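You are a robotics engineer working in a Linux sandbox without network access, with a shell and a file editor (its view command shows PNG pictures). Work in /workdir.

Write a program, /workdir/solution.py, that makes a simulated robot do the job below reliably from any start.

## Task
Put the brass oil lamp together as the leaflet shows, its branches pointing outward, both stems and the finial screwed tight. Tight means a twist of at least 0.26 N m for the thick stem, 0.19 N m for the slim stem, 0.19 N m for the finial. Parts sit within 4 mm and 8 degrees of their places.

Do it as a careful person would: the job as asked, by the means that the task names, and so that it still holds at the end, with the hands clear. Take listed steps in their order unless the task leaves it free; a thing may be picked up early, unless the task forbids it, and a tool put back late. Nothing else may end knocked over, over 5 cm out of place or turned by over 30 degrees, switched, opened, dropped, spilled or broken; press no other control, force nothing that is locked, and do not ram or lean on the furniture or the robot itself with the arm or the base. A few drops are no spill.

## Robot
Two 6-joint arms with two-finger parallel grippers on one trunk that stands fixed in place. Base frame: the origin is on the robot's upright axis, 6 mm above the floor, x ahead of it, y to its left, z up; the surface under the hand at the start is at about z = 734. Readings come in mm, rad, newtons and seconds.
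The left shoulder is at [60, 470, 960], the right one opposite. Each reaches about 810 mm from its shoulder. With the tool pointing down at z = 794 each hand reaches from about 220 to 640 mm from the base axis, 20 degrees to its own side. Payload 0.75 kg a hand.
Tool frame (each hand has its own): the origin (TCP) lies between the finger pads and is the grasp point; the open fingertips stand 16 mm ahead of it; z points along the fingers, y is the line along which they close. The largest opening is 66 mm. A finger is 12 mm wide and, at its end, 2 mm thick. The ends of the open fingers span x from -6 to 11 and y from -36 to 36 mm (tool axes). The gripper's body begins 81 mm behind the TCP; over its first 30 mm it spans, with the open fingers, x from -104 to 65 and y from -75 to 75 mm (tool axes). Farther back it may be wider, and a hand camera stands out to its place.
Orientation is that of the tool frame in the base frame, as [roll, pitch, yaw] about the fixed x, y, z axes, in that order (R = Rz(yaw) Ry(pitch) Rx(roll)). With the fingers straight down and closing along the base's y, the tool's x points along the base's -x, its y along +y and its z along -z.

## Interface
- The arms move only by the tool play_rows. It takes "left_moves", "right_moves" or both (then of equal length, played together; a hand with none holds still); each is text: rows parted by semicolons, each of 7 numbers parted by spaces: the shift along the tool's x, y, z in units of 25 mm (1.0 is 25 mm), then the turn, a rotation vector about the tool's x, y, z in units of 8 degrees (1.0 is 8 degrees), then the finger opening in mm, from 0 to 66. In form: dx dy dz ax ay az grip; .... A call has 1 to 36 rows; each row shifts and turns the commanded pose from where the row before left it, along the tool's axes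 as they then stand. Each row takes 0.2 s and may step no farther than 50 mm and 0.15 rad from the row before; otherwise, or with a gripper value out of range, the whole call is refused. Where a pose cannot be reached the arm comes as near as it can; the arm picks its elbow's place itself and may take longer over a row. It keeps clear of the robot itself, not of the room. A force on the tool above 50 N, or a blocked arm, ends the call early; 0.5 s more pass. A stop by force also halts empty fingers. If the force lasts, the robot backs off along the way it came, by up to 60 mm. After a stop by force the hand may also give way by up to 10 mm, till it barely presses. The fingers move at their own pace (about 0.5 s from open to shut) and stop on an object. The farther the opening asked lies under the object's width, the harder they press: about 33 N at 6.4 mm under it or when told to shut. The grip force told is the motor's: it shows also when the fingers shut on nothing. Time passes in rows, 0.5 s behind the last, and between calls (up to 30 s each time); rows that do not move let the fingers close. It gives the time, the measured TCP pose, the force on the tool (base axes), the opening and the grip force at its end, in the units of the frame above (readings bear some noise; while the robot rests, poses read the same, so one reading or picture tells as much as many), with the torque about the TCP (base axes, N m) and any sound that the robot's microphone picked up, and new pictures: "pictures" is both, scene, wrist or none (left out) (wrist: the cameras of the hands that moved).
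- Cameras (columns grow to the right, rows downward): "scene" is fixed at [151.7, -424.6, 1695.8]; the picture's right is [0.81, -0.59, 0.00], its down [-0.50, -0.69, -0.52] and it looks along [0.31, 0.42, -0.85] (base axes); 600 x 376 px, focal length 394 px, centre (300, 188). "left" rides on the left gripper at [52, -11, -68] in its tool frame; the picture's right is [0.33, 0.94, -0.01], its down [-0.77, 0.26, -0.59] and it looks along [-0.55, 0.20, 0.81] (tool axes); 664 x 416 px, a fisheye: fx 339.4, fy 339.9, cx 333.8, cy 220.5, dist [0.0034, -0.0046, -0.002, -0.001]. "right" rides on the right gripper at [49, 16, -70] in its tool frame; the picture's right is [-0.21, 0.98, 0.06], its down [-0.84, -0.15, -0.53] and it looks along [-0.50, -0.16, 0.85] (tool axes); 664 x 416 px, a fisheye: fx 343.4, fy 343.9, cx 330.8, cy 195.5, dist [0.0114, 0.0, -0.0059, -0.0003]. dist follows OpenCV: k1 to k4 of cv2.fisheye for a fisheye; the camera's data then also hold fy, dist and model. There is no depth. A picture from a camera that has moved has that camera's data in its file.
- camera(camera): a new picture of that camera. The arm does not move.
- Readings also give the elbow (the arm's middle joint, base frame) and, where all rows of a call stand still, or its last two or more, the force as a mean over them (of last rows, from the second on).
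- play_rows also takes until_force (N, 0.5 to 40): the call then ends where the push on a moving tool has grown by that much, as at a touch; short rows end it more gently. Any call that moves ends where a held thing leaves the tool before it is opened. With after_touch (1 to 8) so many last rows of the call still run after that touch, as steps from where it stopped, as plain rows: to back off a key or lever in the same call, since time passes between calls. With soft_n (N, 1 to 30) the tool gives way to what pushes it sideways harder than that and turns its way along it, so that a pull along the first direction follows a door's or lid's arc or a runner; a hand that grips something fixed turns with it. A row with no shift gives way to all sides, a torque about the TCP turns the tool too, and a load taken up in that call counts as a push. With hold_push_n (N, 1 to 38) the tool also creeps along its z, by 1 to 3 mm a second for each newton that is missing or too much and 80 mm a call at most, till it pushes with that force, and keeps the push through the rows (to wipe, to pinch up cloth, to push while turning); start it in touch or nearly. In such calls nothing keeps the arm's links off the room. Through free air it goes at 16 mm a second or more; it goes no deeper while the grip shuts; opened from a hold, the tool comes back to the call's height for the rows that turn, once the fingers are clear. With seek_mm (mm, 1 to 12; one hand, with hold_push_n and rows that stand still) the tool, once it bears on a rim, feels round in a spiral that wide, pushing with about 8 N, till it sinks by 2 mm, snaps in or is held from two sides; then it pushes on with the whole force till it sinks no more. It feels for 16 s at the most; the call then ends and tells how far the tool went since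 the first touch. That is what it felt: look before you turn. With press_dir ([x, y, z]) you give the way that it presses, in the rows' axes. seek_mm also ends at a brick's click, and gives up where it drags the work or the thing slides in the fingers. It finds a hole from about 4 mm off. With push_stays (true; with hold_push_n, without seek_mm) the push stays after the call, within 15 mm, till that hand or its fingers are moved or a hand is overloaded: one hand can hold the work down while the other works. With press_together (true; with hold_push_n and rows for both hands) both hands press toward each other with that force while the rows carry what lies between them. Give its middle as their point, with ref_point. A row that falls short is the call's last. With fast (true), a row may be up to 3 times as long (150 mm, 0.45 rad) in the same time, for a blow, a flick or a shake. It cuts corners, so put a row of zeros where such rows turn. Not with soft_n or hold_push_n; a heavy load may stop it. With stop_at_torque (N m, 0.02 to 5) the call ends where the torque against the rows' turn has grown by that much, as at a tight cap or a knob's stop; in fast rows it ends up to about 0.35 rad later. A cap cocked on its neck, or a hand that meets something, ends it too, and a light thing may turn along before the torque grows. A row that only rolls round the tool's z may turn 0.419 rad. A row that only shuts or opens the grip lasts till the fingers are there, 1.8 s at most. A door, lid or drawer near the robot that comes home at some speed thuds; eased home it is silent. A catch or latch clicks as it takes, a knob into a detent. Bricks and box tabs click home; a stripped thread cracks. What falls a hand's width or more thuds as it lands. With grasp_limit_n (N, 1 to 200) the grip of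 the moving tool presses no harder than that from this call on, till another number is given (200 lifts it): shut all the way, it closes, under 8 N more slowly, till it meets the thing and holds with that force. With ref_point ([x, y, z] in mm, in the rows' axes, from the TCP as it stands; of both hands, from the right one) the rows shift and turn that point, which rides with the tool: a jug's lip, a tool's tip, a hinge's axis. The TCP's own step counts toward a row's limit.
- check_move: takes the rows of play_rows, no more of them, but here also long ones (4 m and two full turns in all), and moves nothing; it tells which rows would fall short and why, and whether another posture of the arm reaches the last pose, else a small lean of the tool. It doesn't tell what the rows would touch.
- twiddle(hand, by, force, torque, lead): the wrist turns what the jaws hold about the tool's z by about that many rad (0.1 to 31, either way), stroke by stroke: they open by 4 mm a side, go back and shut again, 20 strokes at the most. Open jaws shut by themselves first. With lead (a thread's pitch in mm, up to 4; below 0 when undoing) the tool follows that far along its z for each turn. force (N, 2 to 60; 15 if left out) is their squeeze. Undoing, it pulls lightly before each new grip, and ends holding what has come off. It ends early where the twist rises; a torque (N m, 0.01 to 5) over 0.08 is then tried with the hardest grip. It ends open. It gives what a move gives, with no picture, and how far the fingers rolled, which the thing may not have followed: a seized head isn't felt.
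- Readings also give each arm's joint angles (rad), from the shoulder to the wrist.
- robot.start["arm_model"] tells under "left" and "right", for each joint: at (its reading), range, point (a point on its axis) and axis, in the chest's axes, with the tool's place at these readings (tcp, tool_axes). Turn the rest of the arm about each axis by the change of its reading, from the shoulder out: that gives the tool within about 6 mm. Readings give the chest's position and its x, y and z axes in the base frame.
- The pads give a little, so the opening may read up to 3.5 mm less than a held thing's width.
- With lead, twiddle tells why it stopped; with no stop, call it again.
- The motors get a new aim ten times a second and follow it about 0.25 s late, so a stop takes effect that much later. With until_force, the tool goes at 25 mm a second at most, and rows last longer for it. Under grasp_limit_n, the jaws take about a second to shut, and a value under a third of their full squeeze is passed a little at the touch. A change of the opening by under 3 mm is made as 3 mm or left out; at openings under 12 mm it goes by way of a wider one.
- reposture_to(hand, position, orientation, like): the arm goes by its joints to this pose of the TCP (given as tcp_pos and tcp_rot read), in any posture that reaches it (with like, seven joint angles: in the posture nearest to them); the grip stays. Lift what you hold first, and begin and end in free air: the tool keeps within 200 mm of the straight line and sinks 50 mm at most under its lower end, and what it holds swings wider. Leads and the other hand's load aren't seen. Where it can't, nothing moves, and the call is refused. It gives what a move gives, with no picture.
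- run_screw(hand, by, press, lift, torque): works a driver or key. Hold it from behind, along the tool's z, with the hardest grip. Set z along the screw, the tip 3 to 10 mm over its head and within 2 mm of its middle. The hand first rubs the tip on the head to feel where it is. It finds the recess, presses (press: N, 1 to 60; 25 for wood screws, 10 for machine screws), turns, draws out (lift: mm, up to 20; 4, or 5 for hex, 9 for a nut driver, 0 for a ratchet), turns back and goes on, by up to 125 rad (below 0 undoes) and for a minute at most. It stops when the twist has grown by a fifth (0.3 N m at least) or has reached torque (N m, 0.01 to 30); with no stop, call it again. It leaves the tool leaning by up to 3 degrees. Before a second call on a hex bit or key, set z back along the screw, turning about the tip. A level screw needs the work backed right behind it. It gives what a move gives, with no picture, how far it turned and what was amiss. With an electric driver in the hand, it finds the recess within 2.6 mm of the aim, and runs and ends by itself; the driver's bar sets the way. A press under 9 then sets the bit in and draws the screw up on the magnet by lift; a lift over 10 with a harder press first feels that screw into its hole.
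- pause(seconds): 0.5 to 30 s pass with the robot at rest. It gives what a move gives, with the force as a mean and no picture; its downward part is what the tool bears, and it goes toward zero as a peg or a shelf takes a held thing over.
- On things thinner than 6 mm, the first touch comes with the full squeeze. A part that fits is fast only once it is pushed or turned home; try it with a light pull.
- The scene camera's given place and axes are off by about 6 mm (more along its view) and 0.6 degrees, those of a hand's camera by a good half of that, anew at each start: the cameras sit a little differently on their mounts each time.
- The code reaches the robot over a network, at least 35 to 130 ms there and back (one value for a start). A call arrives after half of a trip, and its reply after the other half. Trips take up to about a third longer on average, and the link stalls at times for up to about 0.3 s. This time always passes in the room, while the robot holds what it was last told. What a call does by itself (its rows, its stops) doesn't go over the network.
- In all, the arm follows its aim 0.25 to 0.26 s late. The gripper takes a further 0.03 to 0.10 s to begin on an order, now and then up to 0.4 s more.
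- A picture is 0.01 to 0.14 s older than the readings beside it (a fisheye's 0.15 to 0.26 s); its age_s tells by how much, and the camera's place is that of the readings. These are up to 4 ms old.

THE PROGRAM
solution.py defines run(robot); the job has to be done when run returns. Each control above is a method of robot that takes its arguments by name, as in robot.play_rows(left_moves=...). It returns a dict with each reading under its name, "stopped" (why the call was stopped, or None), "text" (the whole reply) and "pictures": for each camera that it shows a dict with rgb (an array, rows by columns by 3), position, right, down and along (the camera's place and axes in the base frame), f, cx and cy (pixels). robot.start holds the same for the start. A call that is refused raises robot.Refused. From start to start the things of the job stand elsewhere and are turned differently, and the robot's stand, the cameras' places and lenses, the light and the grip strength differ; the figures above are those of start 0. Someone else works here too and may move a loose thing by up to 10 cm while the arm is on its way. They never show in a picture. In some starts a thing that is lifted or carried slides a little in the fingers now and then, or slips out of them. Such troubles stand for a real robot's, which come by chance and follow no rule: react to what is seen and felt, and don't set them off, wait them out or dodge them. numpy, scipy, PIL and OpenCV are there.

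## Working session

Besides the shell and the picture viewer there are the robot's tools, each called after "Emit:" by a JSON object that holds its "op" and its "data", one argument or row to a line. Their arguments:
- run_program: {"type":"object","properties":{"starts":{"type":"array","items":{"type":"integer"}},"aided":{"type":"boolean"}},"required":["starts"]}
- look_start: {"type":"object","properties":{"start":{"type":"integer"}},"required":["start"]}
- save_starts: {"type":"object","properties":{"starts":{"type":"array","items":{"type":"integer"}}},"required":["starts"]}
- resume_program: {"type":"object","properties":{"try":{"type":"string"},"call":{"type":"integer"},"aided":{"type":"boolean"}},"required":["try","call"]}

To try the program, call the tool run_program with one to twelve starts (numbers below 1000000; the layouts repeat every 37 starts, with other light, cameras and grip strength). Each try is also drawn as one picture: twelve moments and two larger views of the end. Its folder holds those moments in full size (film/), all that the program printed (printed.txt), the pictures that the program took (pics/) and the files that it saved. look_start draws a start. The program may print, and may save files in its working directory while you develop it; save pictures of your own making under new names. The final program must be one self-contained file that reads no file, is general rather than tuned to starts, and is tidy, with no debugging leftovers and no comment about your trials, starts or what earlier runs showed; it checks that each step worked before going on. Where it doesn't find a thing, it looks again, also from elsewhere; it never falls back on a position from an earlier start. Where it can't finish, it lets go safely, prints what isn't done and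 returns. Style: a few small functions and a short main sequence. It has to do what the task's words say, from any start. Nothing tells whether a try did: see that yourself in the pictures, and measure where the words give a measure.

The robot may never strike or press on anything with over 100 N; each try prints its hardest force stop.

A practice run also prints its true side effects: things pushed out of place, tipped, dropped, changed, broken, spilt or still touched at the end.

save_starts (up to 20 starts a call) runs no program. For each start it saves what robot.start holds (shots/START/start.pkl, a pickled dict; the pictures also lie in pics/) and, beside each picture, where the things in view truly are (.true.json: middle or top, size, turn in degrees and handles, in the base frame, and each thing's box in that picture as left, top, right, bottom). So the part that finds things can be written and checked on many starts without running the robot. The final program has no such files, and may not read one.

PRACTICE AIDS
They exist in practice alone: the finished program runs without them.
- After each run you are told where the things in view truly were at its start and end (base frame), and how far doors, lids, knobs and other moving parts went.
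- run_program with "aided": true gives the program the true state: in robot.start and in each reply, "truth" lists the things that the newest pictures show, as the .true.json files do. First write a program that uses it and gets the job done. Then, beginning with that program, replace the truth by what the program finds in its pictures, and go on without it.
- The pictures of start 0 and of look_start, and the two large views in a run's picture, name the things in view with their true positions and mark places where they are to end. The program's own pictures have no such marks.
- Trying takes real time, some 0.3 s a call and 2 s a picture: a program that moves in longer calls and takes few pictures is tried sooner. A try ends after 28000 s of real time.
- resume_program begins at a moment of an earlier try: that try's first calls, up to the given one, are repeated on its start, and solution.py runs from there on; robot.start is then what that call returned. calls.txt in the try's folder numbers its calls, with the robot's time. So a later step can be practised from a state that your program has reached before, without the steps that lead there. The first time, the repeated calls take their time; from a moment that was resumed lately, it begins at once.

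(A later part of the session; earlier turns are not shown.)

```bash
cd /workdir && cat src/f_find.py src/g_world.py
```

```text
# ---------------------------------------------------------------- finding parts

VOXEL = 4.0
ANYWHERE = np.repeat([8, 0.2], 3)


def rim_near(part, views, most):
    """Rays of the views' brass outlines that pass near a part: view number, eye, direction, outward direction."""
    found = []
    for k, view in enumerate(views):
        rays, outward = view.brass_rim
        middle, axes = apply(inv(view.pose), part.middle), view.pose[:3, :3].T
        near = np.flatnonzero((norm(np.cross(rays, middle)) < part.shape.radius + 10) & (rays @ middle > 0))
        near = near[::int(len(near) * max(1, norm(middle) / 200) / most) + 1]
        found.append((np.full(len(near), k), np.tile(view.eye, (len(near), 1)), rays[near] @ axes, outward[near] @ axes))
    return [np.concatenate(column) for column in zip(*found)]


def rim_misses(part, rim, blur):
    """For each ray of a rim: view number, outward direction, the part's point by it, their distance and a weight."""
    owner, eyes, rays, outward = rim
    axes = part.pose[:3, :3]
    gaps, where = part.shape.overhang(apply(inv(part.pose), eyes), rays @ axes, outward @ axes, 2 * blur)
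    weights = (np.maximum(1 - (gaps / (3 * blur)) ** 2, 0) / (3 * blur)) ** 2
    return np.c_[owner, outward, apply(part.pose, where), gaps, weights]


def levers(pivot, misses):
    outward = misses[:, 1:4] @ pivot[:3, :3]
    return np.c_[outward, np.cross(apply(inv(pivot), misses[:, 4:7]), outward)]


def settle(bodies, views, blurs=(3, 2.4, 1.8, 1.3, 1, 0.7, 0.5, 0.5), most=150):
    """Moves bodies onto their outlines in the views. A body is (parts, pivot, likely move in the pivot's axes)."""
    rims = {part: rim_near(part, views, most) for parts, *_ in bodies for part in parts}
    first = np.array([pivot for _, pivot, _ in bodies])
    pivots, prior = first, np.concatenate([spread for *_, spread in bodies]) ** -2.0
    for blur in blurs:
        misses = [np.vstack([rim_misses(part, rims[part], blur) for part in parts]) for parts, *_ in bodies]
        slopes, misses = block_diag(*map(levers, pivots, misses)), np.vstack(misses)
        slopes = np.c_[levers(pivots[0], misses), slopes]
        matrix, vector = np.diag(prior), -prior * to_twist(inv(first) @ pivots).ravel()
        for own in (misses[:, 0] == k for k in range(len(views))):
            piece, pull = loosen(slopes[own], *misses[own, 7:].T)
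            matrix, vector = matrix + piece[6:, 6:], vector + pull[6:]
        moves = pivots @ from_twist(np.linalg.solve(matrix, vector).reshape(-1, 6)) @ inv(pivots)
        pivots = moves @ pivots
        for (parts, *_), move in zip(bodies, moves):
            for part in parts:
                part.pose = move @ part.pose


def likeness(part, views, others=()):
    """Near 1 where the views show brass all over a part's silhouette and none just around it, other parts aside."""
    shape, counts = part.shape, []
    points = apply(part.pose, shape.skin[:240] + shape.normals[:240] * np.resize([-1, 3.5], (240, 1)))
    for view in views:
        rays, marks = unit(points - view.eye), at(view.marks, view.project(points))
        for other in set(others) - {part}:
            marks[other.passing(view.eye, rays) < 1.5] = 0
        gaps, nearness = part.passing(view.eye, rays), min(1, 200 / norm(view.eye - part.middle)) ** 2
        counts.append([nearness * np.sum(zone & mark) for zone in (gaps < -0.7, gaps > 1.5) for mark in (marks < -0.5, marks > 0.5)])
    spilt, covered, clear, crowded = np.transpose(counts)
    share = np.average(np.minimum(spilt / (spilt + covered + 1), 0.3), weights=spilt + covered + 1e-6)
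    return clear.sum() / (clear.sum() + crowded.sum() + 1) * covered.sum() / (covered.sum() + 2) - 4 * share


def showing(part, views, most=8):
    """The views that show the most of a part."""
    worth = [view.share(part) ** 2 / norm(view.eye - part.middle) for view in views]
    return [views[k] for k in np.argsort(worth)[::-1][:most]]


def refit(part, views, others=(), **options):
    """Moves a part onto its outline in the views, and tells how well it then agrees with them."""
    views = showing(part, views)
    settle([([part], part.pose @ shift(part.shape.middle), ANYWHERE)], views, **options)
    return likeness(part, views, others)


def carve(views, points):
    """The points that the views show as brass: x, y, z and how well the views agree."""
    votes = np.zeros((len(points), 2), np.int8)
    for view in views:
        near = np.flatnonzero((votes[:, 1] < 4) & (norm(points - view.eye) < 480))
        marks = at(view.marks, view.project(points[near]))
        votes[near] += np.stack([marks > 0, marks < -0.9], 1)
    return np.c_[points, 0.7 ** votes[:, 1]][(votes[:, 0] > 1 + 2 * votes[:, 1]) & (votes[:, 1] < 4)]


@functools.cache
def probes(shape, usual):
    """A shape's attitudes, and for each its lowest point, 40 points in it and 24 around it as seen from above."""
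    angles = np.vstack([grid(circle(max(1, round(24 * np.sin(tilt)))), [tilt], circle(24)[:-(-24 // shape.symmetry)])
                        for tilt in np.radians(shape.tilts if usual else range(0, 91 if shape.name == 'hub' else 181, 15))])
    inner, outer = spread_out(shape.body[:400], 40), shape.skin[:100] + 7 * shape.normals[:100]
    turns = turn(2, angles[:, 0]) @ turn(1, angles[:, 1]) @ turn(2, angles[:, 2]) @ shift(-inner[0])
    points = []
    for T in turns:
        ring = outer[np.argsort(-shape.graze(outer, np.tile(T[2, :3], (100, 1)))[0])[:24]]
        points.append(apply(T, np.vstack([inner, ring, shape.skin[(shape.skin @ T[2, :3]).argmin()]])))
    return turns, np.array(points)[:, -1], np.array(points)[:, :-1]


def guesses(world, shape, usual, hull, left, count):
    """The poses in which a shape best fills the carved hull around its unexplained points."""
    low = hull[:, :3].min(0) - 32 * VOXEL
    cells = lambda points: np.round((points[..., :3] - low) / VOXEL).astype(int)
    solid, fresh = np.zeros((2, *cells(hull.max(0) + 32 * VOXEL)), np.float32)
    solid[tuple(cells(hull).T)], fresh[tuple(cells(left).T)] = hull[:, 3], left[:, 3]
    near = ndimage.maximum_filter(solid, 3).ravel() > 0
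    soft = ndimage.gaussian_filter(solid + fresh, 0.5).ravel() / 2
    shadow = np.repeat(np.sqrt(fresh.max(2)), fresh.shape[2])
    turns, lowest, points = probes(shape, usual)
    strides = np.array(solid.strides) // solid.itemsize
    offsets, found = np.round(points / VOXEL).astype(int) @ strides, []
    for anchors in chunks(left[:, :3], 50000 // len(turns)):
        index = cells(anchors) @ strides
        a, t = np.nonzero(sum(near[index[:, None] + offsets[:, k]].view(np.int8) for k in range(1, 8)) > 4)
        scores = soft[index[a, None] + offsets[t, :40]].mean(1) - shadow[index[a, None] + offsets[t, 40:]].mean(1)
        best = np.argsort(-scores)[:500]
        afloat = np.abs(world.ground_distance(anchors[a[best]] + lowest[t[best]]))
        found.append((scores[best] - 0.015 * afloat, shift(anchors[a[best]]) @ turns[t[best]]))
    scores, poses = (np.concatenate(column) for column in zip(*found))
    poses = poses[np.argsort(-scores - 0.1 * (poses[:, 2, 2] > 0.99))[:20000]]
    ends = shape.middle + 50 * np.array([Z, -Z, X * (shape.symmetry < ROUND)])
    for _ in range(count):
        if len(poses):
            yield Part(shape, poses[0])
            poses = poses[norm(apply(poses, ends) - apply(poses[0], ends)).max(1) > 20]


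def unexplained(points, part):
    """Leaves out the points in, under and over a part."""
    return points[part.passing(points[:, :3], Z) >= 5]


def recognise(world, views, low, high):
    """Adds the missing parts that lie in a box to the world, and keeps the brass that is left over as hints."""
    box = grid(*(np.arange(a, b, VOXEL, np.float32) for a, b in zip([*low, world.height + 2], [*high, world.height + 115])))
    hull = np.vstack([carve(views, points) for points in chunks(box, 100000)])
    hull = left = hull[(world.ground_distance(hull[:, :3]) > 0) & (on_map(world.foreign, hull) > 0)]
    for part in world.parts:
        left = unexplained(left, part)
    for usual, enough in (True, 0.65), (False, 0.45):
        for shape in world.missing():
            tried = list(guesses(world, shape, usual, hull, left, 8 if usual else 16)) if len(left) else []
            scores = [refit(part, views, blurs=(4, 3.5, 3, 2.4, 1.8, 1.3, 1), most=50) + world.has_room(part) for part in tried]
            tried = [tried[k] for k in np.argsort(scores)[-2:]]
            scores = [refit(part, views, world.parts) * world.has_room(part) for part in tried]
            if tried: len(views) < 20 and debug(f'   {shape.name:13s}', np.array(scores), tried[np.argmax(scores)], len(left))  # DEV
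            if max(scores, default=0) > enough:
                world.parts.append(tried[np.argmax(scores)])
                left = unexplained(left, world.parts[-1])
    outside = ((world.hints[:, :2] < low) | (world.hints[:, :2] > high)).any(1)
    world.hints = np.vstack([world.hints[outside], left[:, :3]])
# ---------------------------------------------------------------- what stands around

# Boxes on the boards: x, y and half the size along x, y, and the height of the top.
BLOCKS = [(x, *rest) for x in (-105, -35, 35, 105) for rest in ((-100, 11, 11, 40), (-46, 8, 5, 25))]
PEGS = [(-105, y, 2.5, 2.5, 21) for y in (-90, 0, 90)]
PLATFORM, MAST = np.array([185, 900, 845]), np.array([230, 260, 2000])
HALF_TABLE = 760


def box_distance(points, half):
    beyond = np.abs(points) - half
    return norm(np.maximum(beyond, 0)) + np.minimum(beyond.max(-1), 0)


def map_distance(region):
    return np.float32(5 * (ndimage.distance_transform_edt(~region) - ndimage.distance_transform_edt(region)))


def on_map(layer, points):
    return sample(layer, (points[..., 1] - MAP_Y[0]) / 5, (points[..., 0] - MAP_X[0]) / 5)


def darkness(views, spots):
    """How much darker the views show spots than what lies right around them."""
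    points = spots[:, None] + 7.5 * np.array([0 * X, X, Y, -X, -Y])
    found = []
    for view in views:
        pixels = view.project(points)
        light = at(view.rgb[..., 0].astype(np.float32), pixels)[at(view.open, pixels).all(1)] + 5
        found.extend(np.log(light[:, 1:].mean(1) / light[:, 0]) if norm(view.eye - spots.mean(0)) < 400 else [])
    return np.median(found)


class World:
    """The arms, the table, the boards with their blocks and pegs, and the parts that no hand holds."""

    def __init__(self, arms, bench, views):
        self.arms, self.height, self.scale, self.boards = arms, *bench[:2], board_poses(bench)
        self.shapes = {name: Shape(name, self.scale) for name in SOLIDS}
        self.parts, self.lamp, self.lost, self.hints = [], [], [], np.zeros((0, 3))
        self.chance, self.doubt, self.site = np.random.default_rng(0), 0, None
        self.place_boxes(views)
        self.map_table(views)

    def place_boxes(self, views):
        ways = [board @ turn(2, yaw) for board in self.boards for yaw in (0, np.pi)]
        spots = lambda boxes, z: self.scale * np.array([(x, y, z) for x, y, *_ in boxes])
        blocked = np.argmax([darkness(views, apply(T, spots(BLOCKS[::2], 40))) for T in ways])
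        pegged = max(ways[:2] if blocked > 1 else ways[2:], key=lambda T: darkness(views, apply(T, spots(PEGS, 15))))
        self.boxes = [(T @ shift(self.scale * np.array([x, y, 0])), self.scale * np.array(half))
                      for T, boxes in ((ways[blocked], BLOCKS), (pegged, PEGS)) for x, y, *half in boxes + [(0, 0, *BOARD)]]

    def map_table(self, views):
        """Maps the distance to where the bare table ends, and to the leaflet and the cloths that lie at its back."""
        cells = grid(MAP_X, MAP_Y, [self.height + 1]).reshape(len(MAP_X), -1, 3)
        green = from_above(views, 'table', self.height) > 0.4 * from_above(views, 'open', self.height)
        wide = map_distance(map_distance(green | (self.ground_distance(cells) < 0)) > 36) < 38
        outskirts = (np.abs(cells[..., 0] - 480) > 315) | (np.abs(cells[..., 1]) > 710)
        beyond = ndimage.binary_propagation(wide & outskirts, mask=wide)
        self.inland, self.foreign = map_distance(beyond), map_distance(beyond & (cells[..., 0] > 480))

    def missing(self):
        known = [part.name for part in self.parts + [arm.held for arm in self.arms if arm.held]]
        return [shape for shape in self.shapes.values() for _ in range(shape.count - known.count(shape.name))]

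    def loose(self, name=None):
        return [part for part in self.parts if part not in self.lamp and name in (None, part.name)]

    def other(self, arm):
        return self.arms[arm is self.arms[0]]

    def nearest(self, point):
        return min(self.arms, key=lambda arm: norm(arm.shoulder - point))

    @property
    def builder(self):
        return self.nearest(self.site)

    def ground_distance(self, points):
        gaps = points[..., 2] - self.height
        low = gaps < 110
        points, least = points[low], gaps[low]
        for T, half in self.boxes:
            near = np.abs(points[:, 1] - T[1, 3]) < norm(half[:2]) + 70
            least[near] = np.minimum(least[near], box_distance(apply(inv(T), points[near]), half))
        gaps[low] = least
        return gaps

    def distance(self, points, ignore=()):
        """The distance to anything but the arms. The leaflet is tall and leans back, and walls may stand at the table's ends."""
        height, aside = points[..., 2] - self.height, np.abs(points[..., 1] - self.boards[:, 1, 3].mean())
        foreign = np.maximum(on_map(self.foreign, points) + 0.25 * height, height - np.where(aside < 410, 270, 35))
        robot = np.minimum(box_distance(points, PLATFORM), box_distance(points + 300 * X, MAST))
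        gaps = np.minimum.reduce([self.ground_distance(points), foreign, robot, HALF_TABLE - aside])
        for part in set(self.parts) - set(ignore):
            near = norm(points - part.middle) < part.shape.radius + 70
            gaps[near] = np.minimum(gaps[near], part.distance(points[near]))
        return gaps

    def has_room(self, part):
        """Whether a part rests on something without reaching into it."""
        points = apply(part.pose, part.shape.body[:100])
        gaps = np.min([self.ground_distance(points)] + [other.distance(points) for other in self.parts if other is not part], 0)
        return np.mean(gaps < -1) < 0.2 and gaps.min() < 12

    def teeters(self, part):
        """Whether a part that can roll lies on a board's very edge."""
        centres = apply(inv(self.boards) @ part.pose, part.shape.body.mean(0))
        return part.name in TIGHT and -7 < box_distance(centres[:, :2], self.scale * BOARD[:2]).min() < 1

    def screen(self, view):
        """Classifies a view, taking it that a part may lie behind the blocks or the other hand."""
        mask, other = np.ones_like(view.open), self.other(view.arm)
        for piece in *finger_pieces(other.width), *PALM_BOXES:
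            view.cover(mask, apply(other.tool, piece.reshape(-1, 3)))
        mask = cv2.erode(mask, np.ones((7, 7), np.uint8))
        for T, half in self.boxes[:len(BLOCKS)]:
            view.cover(mask, apply(T, grid([-half[0], half[0]], [-half[1], half[1]], [14, half[2]])))
        view.classify(mask)
```

```bash
cd /workdir && cat src/h_motion.py src/i_plan.py
```

```text
# ---------------------------------------------------------------- moving clear of things

UPPER_ARM = np.array([(0, 0, 0, 78)] + [(0, 0, z, 46) for z in range(100, 300, 60)])
FOREARM = np.array([(0, 0, 0, 52)] + [(0, 0, z, 30) for z in range(60, 261, 40)])
JOINT_LEVERS = np.array([500, 450, 300, 150, 150, 60])


def arm_balls(arm, q, width, true=True):
    """The arm's balls, its fingers' last: (..., ball, 4)."""
    frames = arm.frames(q, true)
    palm = np.vstack([[*apply(arm.mount, -10 * Z), 17], PALM])
    return np.concatenate([move_balls(frames[1], UPPER_ARM), move_balls(frames[2], FOREARM),
                           move_balls(frames[5], palm), move_balls(frames[5], finger_balls(width))], -2)


def laden_balls(arm, q):
    balls = arm_balls(arm, q, arm.width)
    if arm.held:
        return np.concatenate([balls, move_balls(arm.forward(q) @ arm.held.pose, arm.held.shape.balls)], -2)
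    return balls


def gaps_around(world, balls, others):
    """Each of an arm's balls' distance to the world and to other balls; below 0 where the hand meets its own arm."""
    limbs, palm = np.split(balls, len(UPPER_ARM) + len(FOREARM) + np.array([0, len(PALM) - 1]), -2)[:2]
    limbs, palm = limbs[..., None, :], palm[..., None, :, :]
    folded = (norm((limbs - palm)[..., :3]) < (1.15 * limbs + palm)[..., 3] - 1).any((-1, -2))
    gaps = np.minimum(world.distance(balls[..., :3]), ball_distance(balls[..., :3], others)) - balls[..., 3]
    return np.where(folded[..., None], -20, gaps)


def told_gap(arm, q, other):
    """The gap between either arm's limbs and the other arm as the robot reckons it, going by its readings."""
    own, others, count = arm_balls(arm, q, OPEN, False), arm_balls(other, other.q, OPEN, False), len(UPPER_ARM) + len(FOREARM)
    pairs = (own[..., :count, :], others), (own[..., count:, :], others[:count])
    return np.minimum(*((ball_distance(balls[..., :3], facing) - balls[..., 3]).min(-1) for balls, facing in pairs))


def clearance(world, arm, q, aloof=0):
    """The room around the arm and its load; to be near the table counts as tight."""
    other, balls = world.other(arm), laden_balls(arm, q)
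    gaps = gaps_around(world, balls, laden_balls(other, other.q) + [0, 0, 0, aloof])
    gaps = np.minimum(gaps, (balls[..., 2] - balls[..., 3] - world.height) / 3).min(-1)
    return np.minimum(gaps, told_gap(arm, q, other) - 20)


def way_is_free(world, arm, corners, room):
    path = np.vstack([np.linspace(a, b, int(np.abs(b - a) @ JOINT_LEVERS / 25) + 2) for a, b in zip(corners, corners[1:])])
    gaps, gone = clearance(world, arm, path), np.r_[0, np.cumsum(np.abs(np.diff(path, axis=0)) @ JOINT_LEVERS)]
    needed = np.minimum(gaps[0] + room * gone / 300, gaps[-1] + room * (gone[-1] - gone) / 300) - 2
    return (gaps > np.minimum(needed, room)).all()


def length(*corners):
    return norm(np.diff(corners, axis=0) * JOINT_LEVERS).sum()


def ways_out(world, arm, q, toward, room):
    """Some roomy poses to which the arm gets straight from q."""
    chance = world.chance
    strays = chance.normal([0, -0.4, 0, 0, 0, 0], [0.3, 0.3, 0.4, 0.5, 0.4, 0.5], (200, 6)) * chance.uniform(0.3, 1, (200, 1))
    poses = np.clip(q + chance.random((200, 1)) * chance.random((200, 6)) * (toward - q) + strays, JOINT_LOW, JOINT_HIGH)
    poses = poses[clearance(world, arm, poses) > room]
    return itertools.islice((via for via in poses if way_is_free(world, arm, [q, via], room)), 10)


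def detours(world, arm, ends, room):
    yield []
    yield from (np.maximum(ends - [0, lift, 0, 0, 0, 0], JOINT_LOW) for lift in (0.1, 0.2, 0.3, 0.45))
    pairs = itertools.product(ways_out(world, arm, *ends, room), ways_out(world, arm, *ends[::-1], room))
    yield from sorted(pairs, key=lambda pair: length(ends[0], *pair, ends[1]))


def route(world, arm, goal):
    """Joint poses through which the arm gets to a goal without touching anything, or None."""
    for room in sorted({25 + 8 * world.doubt, 25, 12}, reverse=True):
        for detour in detours(world, arm, np.array([arm.goal, goal]), room):
            if way_is_free(world, arm, [arm.goal, *detour, goal], room):
                return [*detour, goal]


def travel(world, arm, goal):
    corners = None if np.isnan(goal).any() else route(world, arm, goal)
    if corners is None:
        raise Trouble('there is no free way')
    arm.go(*corners)


def park(world, arm):
    if np.abs(arm.q - PARK).max() > 0.15:
        if corners := route(world, arm, PARK):
            return arm.go(*corners)
        travel(world, world.other(arm), PARK)
        travel(world, arm, PARK)


def stand_off(world, arm, T, way, least=20):
    """The nearest pose on a line from T at which the hand has room."""
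    poses = shift(np.arange(0, 160, 10)[:, None] * way) @ T
    q = arm.inverse(poses)
    count = max(1, np.cumprod(in_range(q, 0.015)).sum())
    gaps = clearance(world, arm, np.nan_to_num(q[:count]))
    gaps = gaps[:np.cumprod(gaps > np.minimum(np.maximum.accumulate(gaps) - 6, 4)).sum()]
    return poses[(np.minimum(gaps, 15) + np.minimum(np.arange(len(gaps)) * 10, least)).argmax()]


def retreat(world, arm, way):
    arm.slide(stand_off(world, arm, arm.forward(arm.goal), way), 10)


def snap(world, arm):
    view = arm.picture()
    world.screen(view)
    keep_view(world, view)  # DEV
    return view


def hindrance(world, arm, eyes, points, focus):
    """For each eye, the share of the points that it sees through or against anything but the parts in focus."""
    rays, other = unit(points - eyes[:, None]), world.other(arm)
    along = np.linspace(points, eyes[:, None], 16)[1:]
    hidden = np.minimum(ball_distance(along, arm_balls(other, other.q, other.width)), world.ground_distance(along)).min(0) < 0
    for part in set(world.parts) - set(focus):
        hidden |= part.passing(eyes[:, None], rays) < 0
    return hidden.mean(1)


def look(world, arm, points, focus=(), taken=(), slopes=(45, 60, 80), distances=(160, 210, 280)):
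    """A view of some points from a side that the views taken so far lack."""
    middle = points.mean(0)
    bearing, slope, distance = grid(circle(18), np.radians(slopes), distances).T
    sights = turn(2, bearing) @ turn(1, slope + np.pi / 2)
    eyes = middle - distance[:, None] * sights[:, :3, 2]
    costs = distance / 100 + 4 * hindrance(world, arm, eyes, points, focus) + world.doubt * world.chance.random(len(eyes)) / 2
    costs = costs + sum(4 * (sights[:, :3, 2] @ unit(middle - view.eye)) ** 4 for view in taken)
    rolls = turn(2, circle(16)) @ turn(0, -0.28)
    cameras = (shift(eyes) @ sights)[:, None] @ rolls
    framed = at(arm.lens.opening(arm.mount, OPEN), arm.lens.project(apply(inv(cameras), points))).mean(-1)
    q = arm.inverse(cameras @ inv(arm.mount))
    costs = (costs[:, None] - 5 * framed + np.abs(q - arm.q) @ JOINT_LEVERS / 700)[in_range(q)]
    q = q[in_range(q)][np.argsort(costs)[:600]]
    for goal in q[clearance(world, arm, q, 20) > 18][:40:4]:
        corners = route(world, arm, goal)
        if corners:
            arm.go(*corners)
            return snap(world, arm)
    raise Trouble('there is no place to look from')


def look_around(world, arm, points, count, focus=(), taken=(), **options):
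    views = list(taken)
    for _ in range(count):
        views.append(look(world, arm, points, focus, views, **options))
    return views
# ---------------------------------------------------------------- choosing grasps and places

# Where a round part is gripped, by preference: height, radius, and how far ahead of the TCP that lies.
GRIPS = {'drip dish': [(13, 13, 10)], 'spouted dish': [(13.5, 13, 10)], 'hub': [(15, 28.2, 6)],
         'thick stem': [(30, 17.3, 6), (27, 17.3, 12)], 'slim stem': [(50, 12.4, 6), (50, 12.4, 12), (18, 7.5, 10)],
         'finial': [(10, 12.4, 9.5), (12, 12.4, 12), (5, 12.4, 12)], 'cup': [(25, 21.5, 7), (24, 21.5, 12)]}
STUDS = {'foot': [(50, 3.6, 4)], 'thick stem': [(76, 3.6, 12)], 'slim stem': [(87, 3.6, 12)]}
# The part that carries each part, the seats on it, and how far the part sinks onto them.
SEATS = {'drip dish': ('foot', [shift(33.7 * Z)], 27), 'thick stem': ('foot', [shift(50.2 * Z)], 9),
         'hub': ('thick stem', [shift(57 * Z)], 31), 'slim stem': ('thick stem', [shift(78.7 * Z)], 9),
         'branch': ('hub', turn(2, circle(4)) @ shift([21, 0, 24]) @ turn(1, 0.03), 23),
         'cup': ('branch', [shift([PIN_REACH, 0, 9.2])], 10),
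         'spouted dish': ('slim stem', [shift(71.5 * Z)], 27), 'finial': ('slim stem', [shift(89.2 * Z)], 10)}
TIGHT = {'thick stem': 0.26, 'slim stem': 0.19, 'finial': 0.19}
ROLL_RANGE = 2.4

# The tool's pose in a part's frame, the part's width there, the opening to come with and how awkward that is.
GRASP = np.dtype([('pose', float, (4, 4)), ('width', float), ('opening', float), ('cost', float)])


class Seat(collections.namedtuple('Seat', 'carrier name number')):
    @property
    def pose(self):
        T = SEATS[self.name][1][self.number]
        return self.carrier.pose @ pose(T[:3, :3], self.carrier.shape.scale * T[:3, 3])

    @property
    def depth(self):
        return self.carrier.shape.scale * SEATS[self.name][2]

    @property
    def leeway(self):
        """How far aside a seated part may seem to be."""
        return 5 if self.name == 'branch' else 8

    @property
    def outward(self):
        """The way from which a part comes in to hover over the seat, if the stem doesn't let it come from above."""
        return self.pose[:3, 0] * (self.name == 'branch')

    def home(self, part):
        """The pose on the seat that is nearest to a part's own."""
        local = inv(self.pose) @ part.pose
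        return self.pose @ turn(2, np.arctan2(local[1, 0] - local[0, 1], local[0, 0] + local[1, 1]) * (part.shape.symmetry > 1))


def free_seats(world, name):
    carrier, places, _ = SEATS[name]
    seats = [Seat(part, name, number) for part in world.lamp if part.name == carrier for number in range(len(places))]
    return [seat for seat in seats if all(seat != part.seat for part in world.lamp)]


def branch_grips(scale):
    """Grips on a branch's flat faces and on its narrow ones: pose, width, depth and cost."""
    places = [(point, normal, 7.3, 11) for point, normal in zip(BRANCH_LINE[2:9], BRANCH_NORMALS[2:9])]
    for (x, z), (nx, nz), thickness, breadth in places + [((23.5, 15), (0.4, 0.9), 7.3, 11), ((0, -11), (1, 0), 7.3, 8)]:
        point = scale * np.array([x, 0, z])
        for flip in -1, 1:
            for angle in circle(24):
                yield frame(point, -Z, flip * Y) @ turn(1, angle), thickness, 7 if z > 0 else 11.5, z < 0
            for side, lean in grid([-1, 1], np.radians([0, -20, 20, -40, 40])):
                yield frame(point, side * Y, [flip * nx, 0, flip * nz]) @ turn(1, lean), breadth, 11.5, abs(lean)


@functools.cache
def grasps(shape, by_stud=False):
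    """All grasps of a shape: (spin, grasp)."""
    if shape.name == 'branch':
        grips = list(branch_grips(shape.scale))
    else:
        grips = [(shift(shape.scale * height * Z) @ turn(1, np.pi + lean), 2 * radius, depth, abs(lean) + 2 * rank)
                 for rank, (height, radius, depth) in enumerate((STUDS if by_stud else GRIPS)[shape.name])
                 for lean in circle(36) - np.pi]
    poses, widths, depths, costs = (np.array(column * 2) for column in zip(*grips))
    spare, aside = np.repeat([18, 10], len(grips)), 0 if shape.name in TIGHT else 2
    spins = turn(2, circle(shape.symmetry if shape.symmetry < 5 else ROUND))
    table = np.recarray((len(spins), len(poses)), GRASP)
    table.pose, table.width = spins[:, None] @ poses @ shift(-aside * X - depths[:, None] * Z), shape.scale * widths
    table.opening, table.cost = np.minimum(table.width + spare, OPEN), costs + 6 / spare
    balls = move_balls(table.pose[0], finger_balls(table.width[0]))
    return table[:, (shape.distance(balls[..., :3]) > balls[..., 3] - 2).all(1)]


def hold(arm):
    """The grasp that an arm has on its part, as its only option."""
    return np.rec.array([(inv(arm.held.pose), arm.grasp.width, arm.grasp.opening, 0)], GRASP)


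def best_first(options, costs):
    """The grasps that remain possible with further costs."""
    options = options.copy()
    options.cost += costs
    return options[np.argsort(options.cost)[:np.isfinite(options.cost).sum()]]


def strain(q):
    return np.exp(-np.minimum(q - JOINT_LOW, JOINT_HIGH - q) / 0.12).sum(-1)


def access(world, arm, tools, openings, squeeze_by=0):
    """The cost of reaching each pose along the open fingers and of leaving it upward; infinite where that can't be."""
    ways = [tools @ shift(-back * Z) for back in (2.5, 12, 30, 60)] + [shift(up * Z) @ tools for up in (25, 55)]
    q, other = arm.inverse(np.array(ways)), world.other(arm)
    slack = (squeeze_by - 2) / 100 * np.array([1, 1, 10 if squeeze_by < 2 else 1, 1, 1, 1])
    fine = (in_range(q, slack) & (np.abs(q - q[0]).max(-1) < 0.9)).all(0)
    costs = np.where(fine, strain(q).max(0), np.inf)
    others = laden_balls(other, other.q) if other.held else arm_balls(other, PARK, OPEN)
    for step in q:
        fine = np.isfinite(costs)
        gaps = gaps_around(world, arm_balls(arm, step[fine], np.broadcast_to(openings, fine.shape)[fine]), others)
        costs[fine] += np.where(gaps.min(-1) > 1.3 - squeeze_by, 0.8 * np.exp(-gaps / 2).sum(-1), np.inf)
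    return costs


def pick_options(world, arm, part, squeeze_by):
    """The grasps by which an arm can take a part, each at its best spin."""
    table = grasps(part.shape)
    costs = access(world, arm, part.pose @ table.pose, table.opening, squeeze_by) + world.doubt * world.chance.random(table.shape)
    return best_first(table[costs.argmin(0), range(table.shape[1])], costs.min(0))


def socket_bearing(world, hubs):
    """The angle from a hub's first socket to where it would point straight away from the arm, whose wrist can't turn so far."""
    away = -apply(inv(hubs), world.builder.shoulder)
    return np.arctan2(away[..., 1], away[..., 0])


def seat_options(world, arm, shape, options, squeeze_by, pivot=0):
    """The free seats, the tool's poses (seat, spin, grasp) that put a held part on them, and their costs."""
    seats = free_seats(world, shape.name)
    spins = turn(2, circle(1 if shape.symmetry == 1 else ROUND))
    tools = np.array([seat.pose for seat in seats])[:, None, None] @ spins[:, None] @ options.pose @ turn(1, pivot)
    costs = access(world, arm, tools, options.opening, squeeze_by)
    if shape.name == 'hub':
        costs += 2 + 2 * np.cos(4 * socket_bearing(world, tools @ inv(options.pose)))
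    return seats, tools, costs + 3 * (1 + tools[..., 2, 2]) + norm(options.pose[:, :2, 3]) / 15


def seatable(world, arm, shape, options, squeeze_by=0):
    """The grasps from which a part can be seated, the rather if it may also pivot between the pads."""
    options = best_first(options, seat_options(world, arm, shape, options, squeeze_by)[2].min((0, 1)))
    risks = [np.isinf(seat_options(world, arm, shape, options, 0, pivot)[2]).all((0, 1)) for pivot in (-0.17, 0.17)]
    return best_first(options, 2 * np.sum(risks, 0))


def hand_gaps(giver, given, taker, options):
    """How near two hands on one part come to each other, on their ways to it and from it too, for each option of the taker."""
    def swept(arm, grasp):
        palm = move_balls(inv(arm.tool), arm_balls(arm, arm.q, 0))[len(UPPER_ARM) + len(FOREARM):-2 * len(FINGER)]
        return np.concatenate([move_balls(grasp.pose @ shift(-back * Z), balls) for back, width in
                               ((0, grasp.width), (0, grasp.opening), (35, grasp.opening)) for balls in (palm, finger_balls(width))], -2)
    balls = swept(taker, options)
    return (ball_distance(balls[..., :3], swept(giver, given)) - 1.3 * balls[..., 3]).min(-1)


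def beside(giver, given, taker, options):
    """The taker's options that leave room for the giver's hand."""
    gaps = hand_gaps(giver, given, taker, options)
    return best_first(options, np.where(gaps > 3, 20 / gaps, np.inf))


def ease(world, arm, tools):
    """The cost of holding a hand out in each pose; infinite where it has too little room or can't draw back."""
    q = arm.inverse(tools[:, None] @ shift([0 * Z, -60 * Z]))
    fine = in_range(q, -np.array([0.05, 0.05, 0.3, 0.1, 0.1, 0.1])).all(1) & (np.ptp(q, axis=1).max(1) < 0.9)
    for chunk in chunks(np.flatnonzero(fine), 300):
        balls = arm_balls(arm, q[chunk], OPEN)
        fine[chunk] = (world.distance(balls[..., :3]) - balls[..., 3] > 25).all((1, 2))
    return np.where(fine, strain(q).mean(1), np.inf)


def offers(world, giver):
    """Poses of a tool, low over the table, in which it can hold a part out to the other hand, and their costs."""
    spots = grid(np.arange(330, 640, 75), np.arange(-240, 241, 80), world.height + np.array([110, 170, 260]))
    spots = spots[(world.distance(spots) > 80) & (on_map(world.inland, spots) > 90)]
    bearing, slope, roll = grid(circle(12), np.radians([80, 100, 120, 140, 160]), circle(18)).T
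    tools = (shift(spots)[:, None] @ turn(2, bearing) @ turn(1, slope) @ turn(2, roll)).reshape(-1, 4, 4)
    costs = np.concatenate([ease(world, giver, chunk) for chunk in chunks(tools, 5000)]) + (tools[:, 2, 3] - world.height) / 100
    return tools[np.isfinite(costs)], costs[np.isfinite(costs)]


def plan_handover(world, giver, shape, options):
    """The grasp from which a part can be passed on toward its seat, the tool's pose for that and the other hand's grasp."""
    if giver is world.builder and shape.name != 'branch':
        return None
    taker, table, (tools, tool_costs) = world.other(giver), grasps(shape), offers(world, giver)
    finals = np.tile(seatable(world, taker, shape, table[0])[:60], (len(table), 1))
    finals.pose = turn(2, circle(len(table)))[:, None] @ finals.pose
    back = seatable(world, giver, shape, table[0])[:giver is world.builder]
    for wanted in finals.ravel(), *(beside(giver, last, taker, table[0])[:120] for last in back):
        pairs = [(given.cost + taken.cost, given, taken) for given in options[:60] for taken in beside(giver, given, taker, wanted)[:60]]
        pairs, found = sorted(pairs, key=lambda pair: pair[0]), []
        for cost, given, taken in pairs[:20] + pairs[20::len(pairs) // 150 + 1]:
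            costs = tool_costs + ease(world, taker, tools @ (inv(given.pose) @ taken.pose)) if len(found) < 6 else np.inf
            if np.isfinite(costs).any():
                found.append((cost + costs.min(), (given, tools[costs.argmin()], taken)))
        if found:
            return cheapest(found)


def attitudes(shape, options):
    """The ways to set a part down from each grasp, lowest point at height 0, and their costs; the last ones let it topple."""
    if shape.name == 'branch':
        turns = [(turn(1, 0.13), 0), (turn(0, np.pi / 2), 0), (turn(0, -np.pi / 2), 0)]
    else:
        tilts = [(np.radians(tilt), 20) for tilt in shape.tilts[1:]] + [(0.2, 2)] * (shape.name == 'finial')
        turns = [(pose(), 0)] + [(turn(1, side * tilt), cost) for tilt, cost in tilts for side in (-1, 1)]
    turns = [(T @ turn(2, np.arctan2(*options.pose[:, :2, 1].T) * (shape.symmetry > 1)), cost) for T, cost in turns]
    for T, cost in turns + [(turn(0, np.pi + lean) @ inv(options.pose), 60) for lean in (-0.7, 0.7, 0)]:
        yield shift(-np.c_[apply(T, shape.middle)[:, :2], apply(T, shape.skin)[..., 2].min(1)]) @ T, cost


def free_spots(world, arm, part):
    """Level spots with room for a part, handy for an arm and for the one nearest to the lamp, with their costs."""
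    spots = grid(np.arange(270, 700, 30), np.arange(-660, 661, 30), world.height + world.scale * np.array([0, BOARD[2]]))
    reach = norm((part.shape.skin - part.shape.middle)[:, :2]).max() + 12
    level = np.abs(world.ground_distance(spots[:, None] + apply(turn(2, circle(16)), reach * X))).max(1) < 0.5
    things = [(other.middle, other.shape.radius + 50 * (other in world.lamp)) for other in world.parts if other is not part]
    things += [(T[:3, 3], norm(half[:2])) for T, half in world.boxes if half[0] < 50]
    room = np.min([norm((spots - middle)[:, :2]) - radius for middle, radius in things], 0) - reach
    fine = level & (room > 0) & (on_map(world.inland, spots) > reach + 50)
    spots = spots[fine]
    own, builder = (norm((spots - either.shoulder)[:, :2]) for either in (arm, world.builder))
    awkward = np.maximum(np.abs(builder - 420) - 110, 0) + np.maximum(own - 620, 0)
    costs = awkward / 20 + 30 / (room[fine] + 10) + norm(spots - part.middle) / 300 + world.doubt * world.chance.random(len(spots))
    return [(spots[k], costs[k]) for k in np.argsort(costs)[:80]]


def best_rest(world, arm, part, options, squeeze_by=0):
    """The least cost of setting a part down, with the grasp and the part's pose for it."""
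    best, spots = (np.inf, None, None), free_spots(world, arm, part)
    for attitude, extra in attitudes(part.shape, options):
        for spot, spot_cost in spots:
            if options.cost.min() + extra + spot_cost + 2 < best[0]:
                rests = (shift(spot) @ turn(2, circle(16)))[:, None] @ attitude
                facing = rests[..., :2, 2] @ unit((spot - arm.shoulder)[:2]) * (extra > 10)
                stranded = (rests[..., 2, 2] > 0.9) * (part.name == 'branch') * (norm((spot - world.builder.shoulder)[:2]) > 590)
                total = access(world, arm, rests @ options.pose, options.opening, squeeze_by) + 70 * stranded
                total += options.cost + extra + spot_cost + 3 * facing + world.doubt * world.chance.random(total.shape)
                yaw, k = np.unravel_index(total.argmin(), total.shape)
                best = min(best, (total.min(), options[k], rests[yaw, k]), key=lambda found: found[0])
    return best


def plan_pick(world, part, options, wanted):
    """The arm and grasp that take a part straight to its seat, else to the other hand, else to a better place; or None."""
    direct = [(found[0].cost, (arm, found[0])) for arm in options
              if wanted and len(found := seatable(world, arm, part.shape, options[arm]))]
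    if direct:
        return cheapest(direct)
    for arm in sorted(options, key=lambda arm: options[arm][0].cost):
        if plan := wanted and plan_handover(world, arm, part.shape, options[arm]):
            return arm, plan[0]
    rests = {arm: best_rest(world, arm, part, options[arm][:12]) for arm in options}
    return cheapest([(np.inf, None)] + [(cost, (arm, grasp)) for arm, (cost, grasp, _) in rests.items()])


def lamp_spot(world, foot):
    """Where the foot should stand: one arm can screw there, the other is near, and it can slide there."""
    spots = grid(np.arange(290, 600, 8), np.arange(-260, 261, 8), [world.height + 6])
    ring = apply(turn(2, circle(24)), (foot.shape.radius + 12) * X)
    way = np.linspace([*foot.middle[:2], world.height + 6], spots, 7)[1:, :, None] + ring
    near, far = np.sort([norm((spots - arm.shoulder)[:, :2]) for arm in world.arms], 0)
    crowding = sum(np.maximum(170 - norm(spots - part.middle), 0) for part in world.loose() if part is not foot)
    across = sum(spots[:, 1] * part.middle[1] < 0 for part in world.loose() if part.name in TIGHT)
    costs = (np.maximum(near - 505, 0) / 2 + far / 30 + crowding / 40 + 2.5 * across + norm(spots - foot.middle) / 200
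             + (6 - world.distance(way, [foot])).max(2).sum(0) / 3 + np.maximum(foot.shape.radius + 15 - on_map(world.inland, spots), 0))
    return spots[costs.argmin()]
```

```bash
cd /workdir && cat dev/fake.sh dev/det.sh dev/build.py dev/harness.py; cat dev/tr.sh; tail -60 runs/034_start24/log.txt | cut -c1-220
```

```text
export OMP_NUM_THREADS=1 OPENBLAS_NUM_THREADS=1
cd /workdir; python3 dev/fake.py 0 1 2 3 4 5 6 7 8 18 19 20 21 > tmp/o1 2>&1 & python3 dev/fake.py 9 10 11 12 13 14 15 16 17 22 23 24 > tmp/o2 2>&1; wait; cat tmp/o1 tmp/o2
export OMP_NUM_THREADS=1 OPENBLAS_NUM_THREADS=1
python3 dev/det.py 0 1 2 3 4 5 6 7 8 > tmp/o1 2>&1 & python3 dev/det.py 9 10 11 12 13 14 15 16 17 > tmp/o2 2>&1; wait; cat tmp/o1 tmp/o2 | grep -v '^    *[a-z]* *[a-z]* *\['
"""build.py [final] [try=NNN_startK call=N] [until=n] [troubles=n] [main=file]"""
import sys,glob,base64
o=dict(a.split('=') if '=' in a else (a,1) for a in sys.argv[1:])
s='\n\n'.join(open(f).read() for f in sorted(glob.glob('/workdir/src/*.py')))
if 'final' in o: s=''.join(l for l in s.splitlines(True) if not l.rstrip().endswith('# DEV'))
else:
    st=base64.b64encode(open(f"/workdir/runs/{o['try']}/c_{o['call']}.pkl",'rb').read()) if 'try' in o else None
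    s+=f"\nSTATE={st!r}\nCALL0={o.get('call',0)}\nUNTIL={o.get('until',99)}\nTROUBLES={o.get('troubles',99)}\n"+open('/workdir/dev/ckpt.py').read()+open('/workdir/dev/harness.py').read()
    if 'main' in o: s+=open(o['main']).read()
compile(s,'s','exec'); open('/workdir/solution.py','w').write(s); print(len(s.splitlines()),'lines')
import time,traceback
np.set_printoptions(precision=2, suppress=True, linewidth=190)
import builtins
LOGF=open('log.txt','w',buffering=1); TRB=[]
def print(*a):
    builtins.print(*a,file=LOGF)
    if str(a[0]).startswith(('END','Not done','The hands')) or ' > ' in str(a[0]): builtins.print(*a)
    elif 'again' in str(a[0]) and len(TRB)<8: TRB.append(1); builtins.print(spy.n,a[0][:70].replace('; trying again',''))
class Spy:
    def __init__(s, robot): s.r=robot; s.start=s.last=robot.start; s.Refused=robot.Refused; s.truth=robot.start.get('truth',[]); s.n=CALL0; s.k=0; s.seen=collections.Counter()
    def __getattr__(s, name):
        def call(**k):
            s.n+=1; r=getattr(s.r,name)(**k)
            if 'left_tcp_pos' in r: s.last=r
            odd=' | '.join(l for l in r['text'].split('\n') if not l.startswith(('left_','right_','chest','left joints','right joints','clock','stops so far','taken')))[:330]; key=''.join(c for c in odd if c.isalpha())[:60]; s.seen[key]+=1
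            if odd and (r['stopped'] or 'sound' in odd or 'heard' in odd or 'out of reach' in odd or s.seen[key]<3): print('  >>',s.n,name,odd)
            if r.get('pictures'): s.truth=r.get('truth')
            return r
        return call
def debug(*a): print(spy.n,*a)
def keep_view(world,view):
    spy.k+=1; view.id=f'{spy.n}' if len(world.parts) else f's{spy.k}'
    open(f'v_{view.id}.pkl','wb').write(freeze((world,{k:view.__dict__[k] for k in ('arm','lens','q','width','told_mount','rgb','id')},spy.truth)))
def keep_fit(world,views,part=None):
    world.fitted=part; open(f'f_{spy.n}.pkl','wb').write(freeze((world,[v.id for v in views]))); world.fitted=None
class Halt(Exception): pass
def checkpoint(world,name):
    open(f'c_{spy.n}.pkl','wb').write(freeze(world)); print(f'== {spy.n} {name} t={spy.last["clock"]:.0f} real={time.time()-T0:.0f}')
    if len(world.lamp)>=UNTIL: raise Halt
troubles=0
def on_trouble(world):
    global troubles
    troubles+=1; open(f't_{spy.n}.pkl','wb').write(freeze(world)); print('   at',spy.n,[f.name for f in traceback.extract_tb(sys.exc_info()[2])][1:])
    if troubles>=TROUBLES: raise Halt
def show(*names):
    for o in spy.truth or []:
        if any(n in o['name'] for n in names): print('   ',o['name'],o['centre'],o['yaw'],o['tilt'])
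import sys
_run=run
def run(robot):
    global spy,T0
    spy=Spy(robot); T0=time.time()
    try:
        if not STATE: return _run(spy)
        world=thaw(base64.b64decode(STATE))
        if 'main' in globals(): return main(world)
        del LEAFLET[:len(world.lamp)]; build(world); clear_hands(world)
    except Halt: pass
    except Exception: print(' > '.join(f'{f.name}:{f.lineno}' for f in traceback.extract_tb(sys.exc_info()[2])),traceback.format_exc()[-330:])
    finally: print('END',spy.n,spy.last['clock'],round(time.time()-T0))
# tr.sh run : troubles with context
for d in /workdir/runs/$1_start*; do echo "#### $(basename $d)"; grep -B${2:-2} -A1 "trying again" $d/log.txt | grep -v "^--" | sed 's/; the commanded pose is now the measured one//; s/  */ /g' | cut -c1-190; tail -n1 $d/log.txt; done
2574    finial        [-0.06 -0.  ] <finial [803.    2.  736.6] tilt 79.9> 1368
2592    finial        [0.02 0.11] <finial [ 652.3 -637.5  768.6] tilt 8.9> 428
2592    finial        [0.11 0.19] <finial [ 659.8 -642.2  764.2] tilt 12.4> 428
2610    finial        [0. 0.] <finial [287.2 -39.  740.3] tilt 100.0> 5455
2610    finial        [0. 0.] <finial [282.2 -51.9 746.4] tilt 90.0> 5455
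2629    finial        [-0.08  0.19] <finial [ 725.1 -737.7  768.4] tilt 20.6> 1056
2629    finial        [0.   0.19] <finial [ 725.1 -737.7  768.4] tilt 20.6> 1056
2647    finial        [-0.15 -0.11] <finial [ 718.2 -741.3  746.8] tilt 92.7> 694
2647    finial        [-0.02  0.  ] <finial [ 722.5 -731.8  769.3] tilt 23.0> 694
2670    finial        [-0.82 -0.  ] <finial [521.5  72.5 733.3] tilt 100.0> 3496
2670    finial        [-0.69 -0.  ] <finial [ 400.8 -123.   737.2] tilt 81.0> 3496
2691    finial        [-0.  -1.2] <finial [ 346.1 -125.7  742. ] tilt 87.2> 74
2691    finial        [-1.2 -1.2] <finial [ 346.4 -138.   755.8] tilt 56.3> 74
2729    finial        [-0.  0.] <finial [ 521.6 -628.   768.3] tilt 97.7> 1124
2729    finial        [0. 0.] <finial [ 553.3 -622.5  762.7] tilt 145.5> 1124
2766    finial        [-1.2 -1.2] <finial [413.6 -23.9 748.9] tilt 84.5> 1396
2766    finial        [-1.2  0. ] <finial [429.9 -44.6 767.9] tilt 144.4> 1396
2785    finial        [-1.2 -1.2] <finial [421.3 -94.9 745.5] tilt 113.0> 3188
2785    finial        [-1.2  0. ] <finial [428.5 -80.  748. ] tilt 130.8> 3188
2823    finial        [0.19 0.31] <finial [ 631.5 -632.1  740.6] tilt 96.1> 1297
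2823    finial        [0.27 0.37] <finial [ 626.8 -626.3  749.9] tilt 65.0> 1297
finial: no finial is to be seen; trying again
   at 2842 ['mount', 'fetch', 'search']
== 2842 finial t=5551 real=5499
2862    finial        [-1.2 -1.2] <finial [281.6 -50.4 734.3] tilt 96.6> 5499
2862    finial        [-0.4 -1.2] <finial [582.7  34.  754.8] tilt 163.8> 5499
2880    finial        [-0.03  0.15] <finial [ 710.3 -731.6  745.1] tilt 110.2> 1014
2880    finial        [0.16 0.16] <finial [ 713.6 -739.6  747.7] tilt 97.7> 1014
2902    finial        [-0.   0.2] <finial [970.4 134.3 748.7] tilt 100.5> 3810
2902    finial        [0.  0.1] <finial [958.7 122.1 751. ] tilt 93.2> 3810
2920    finial        [-0.   -0.22] <finial [ 702.9 -219.9  761. ] tilt 104.1> 162
2920    finial        [-0.41 -0.01] <finial [845.8   1.3 734.6] tilt 104.5> 162
2940    finial        [ 0.  -1.2] <finial [419.5 -42.1 739.6] tilt 110.3> 2035
2940    finial        [-1.2 -1.2] <finial [423.1 -40.7 743.9] tilt 96.1> 2035
2960    finial        [-0.  -1.2] <finial [ 338.3 -133.7  748.7] tilt 2.7> 8135
2960    finial        [-1.2 -1.2] <finial [ 530.4 -127.6  755.2] tilt 57.2> 8135
2979    finial        [-1.2 -1.2] <finial [ 331.8 -129.8  795.1] tilt 88.9> 599
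2979    finial        [-1.2 -1.2] <finial [ 322.5 -123.6  795.5] tilt 150.7> 599
2999    finial        [-0. -0.] <finial [399.8  62.6 820.6] tilt 92.3> 122
2999    finial        [-0. -0.] <finial [392.7  68.1 803.4] tilt 153.1> 122
3018    finial        [0. 0.] <finial [ 465.  -541.6  839.2] tilt 17.1> 835
3018    finial        [0. 0.] <finial [ 480.4 -561.6  825. ] tilt 78.5> 835
3055    finial        [0. 0.] <finial [425.5 -26.5 779.1] tilt 106.1> 778
3055    finial        [0. 0.] <finial [424.9 -41.5 760.9] tilt 151.1> 778
3074    finial        [ 0.  -1.2] <finial [413.  -97.4 741.1] tilt 98.8> 5035
3074    finial        [-1.2  0. ] <finial [413.3 -96.5 741. ] tilt 96.3> 5035
3093    finial        [ 0. -0.] <finial [439.7  54.  801.6] tilt 117.4> 227
3093    finial        [-0. -0.] <finial [432.8  66.1 808.8] tilt 97.7> 227
3113    finial        [0.36 0.2 ] <finial [ 621.1 -615.8  749.1] tilt 78.5> 1948
3113    finial        [0.38 0.25] <finial [ 621.1 -616.4  748.7] tilt 78.6> 1948
finial: no finial is to be seen; trying again
   at 3132 ['mount', 'fetch', 'search']
== 3132 finial t=6209 real=6076
3153    finial        [ 0.  -1.2] <finial [315.2 -10.8 743.5] tilt 96.0> 9442
3153    finial        [ 0.  -1.2] <finial [316.1 -11.1 744.8] tilt 89.1> 9442
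3171    finial        [-0.34 -0.31] <finial [830.7  -8.4 753.3] tilt 4.2> 457
3171    finial        [-0.15 -0.  ] <finial [819.1 -15.  763.6] tilt 35.1> 457
finial: there is no place to look from; trying again
   at 3172 ['mount', 'fetch', 'search', 'comb', 'look_around', 'look']
END 3172 6305.9 6164
```

```bash
cd /workdir && (nohup sh dev/fake.sh > tmp/fake_out.txt 2>&1 &) ; grep -n "== .* finial" runs/034_start24/log.txt | head -5; awk '/== .* finial/{c++} c>=1 && c<=2' runs/034_start24/log.txt | cut -c1-230 | head -60
```

```text
208:== 1283 finial t=2222 real=2512
235:== 1417 finial t=2401 real=2774
245:== 1462 finial t=2486 real=2890
265:== 1679 finial t=2976 real=3297
292:== 1971 finial t=3632 real=3848
== 1283 finial t=2222 real=2512
1290   confirm <finial [302.7  86.7 743.9] tilt 100.6> 0.98 0.96
1293   confirm <finial [303.   86.6 743.6] tilt 100.1> 0.99 0.95
1301    creep 1.3,2.7,2.0 2.2,1.9,1.9
1302   seize left <finial [303.   86.6 743.6] tilt 100.1> width 24.1 24.3 tool z [-0.32 -0.71 -0.63] at [-7.  0. 16.]
1314   in hand [-4.19  0.35  0.49 -0.02 -0.01 -0.03] off [-3.46 -1.54 24.58 -0.03  0.01] like 0.88 0.58 lamp [362.25 -69.47 731.44]
1320    creep -0.2,-0.6,4.6 0.2,-0.5,0.1
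1323   sunk [ 0.37 -1.92  8.  ] lean 50
1327   in hand [ 1.95 -0.25 -1.76 -0.   -0.01 -0.  ] off [ 1.74  1.37 10.19 -0.01 -0.02] like 0.72 0.00 lamp [361.05 -69.06 732.02]
1331   pulled 5.6
1343   in hand [-1.44  0.89  2.07 -0.01 -0.03 -0.  ] off [ 0.3  -0.82 28.45 -0.01  0.04] like 0.78 0.88 lamp [361.98 -67.62 730.83]
1350    creep -0.7,-0.5,5.1 -0.1,-0.7,0.8
1352   sunk [-0.93 -1.66  8.67] lean 53
1356   in hand [ 1.84 -0.3  -1.2  -0.    0.01 -0.  ] off [ 1.57 -0.4   9.71  0.02  0.01] like 0.89 0.88 lamp [362.08 -69.49 731.95]
1360   pulled 11.7
1371   in hand [-1.47 -0.57  2.08  0.01 -0.    0.01] off [-0.35  1.45 29.46  0.   -0.01] like 0.56 0.94 lamp [362.2  -68.46 731.16]
1378    creep -0.3,0.7,3.9 -0.7,-0.5,0.5
1380   sunk [-0.82 -1.15  8.1 ] lean 52
1384   in hand [ 0.85  0.21 -1.28 -0.01 -0.02 -0.02] off [ 2.5  -0.77  8.96 -0.01 -0.01] like 0.71 0.87 lamp [362.18 -69.28 731.79]
1388   pulled 6.6
1399   in hand [-0.74 -0.36  1.14  0.01 -0.    0.02] off [ 2.25  1.95 29.26  0.    0.02] like 0.54 0.94 lamp [362.78 -68.01 731.02]
1405    creep 0.8,0.2,4.1 0.9,-0.2,3.4
1407   sunk [-0.28  0.07  8.42] lean 53
1411   in hand [ 1.4  -0.04 -1.1  -0.01  0.03 -0.02] off [-0.04 -2.99  9.87  0.   -0.02] like 0.89 0.88 lamp [362.64 -68.71 731.55]
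1415   pulled 12.0
finial: the finial does not go onto its seat; trying again
   at 1417 ['mount', 'insert']
== 1417 finial t=2401 real=2774
1423   in hand [ 0.5 -0.2 -0.3 -0.  -0.  -0. ]
1429   set down [ 0.82 -0.08  1.02]
1438   confirm <finial [422.2 120.1 770.1] tilt 0.0> 0.97 0.94
1441   confirm <finial [422.  120.6 770.3] tilt 0.0> 0.96 0.93
1449    creep 0.6,2.6,3.1 -0.7,-0.6,-0.8
1450   seize left <finial [422.  120.6 770.3] tilt 0.0> width 24.4 24.3 tool z [-0.3  -0.57 -0.77] at [ 3.  5. 17.]
1462   in hand [-1.27 -3.37  6.83  0.02 -0.01  0.01] off [ 1.6  -5.1  33.94 -0.03 -0.02] like -0.38 0.77 lamp [362.83 -69.62 731.4 ]
finial: the finial has shifted in the hand; trying again
   at 1462 ['mount', 'insert', 'aim']
```

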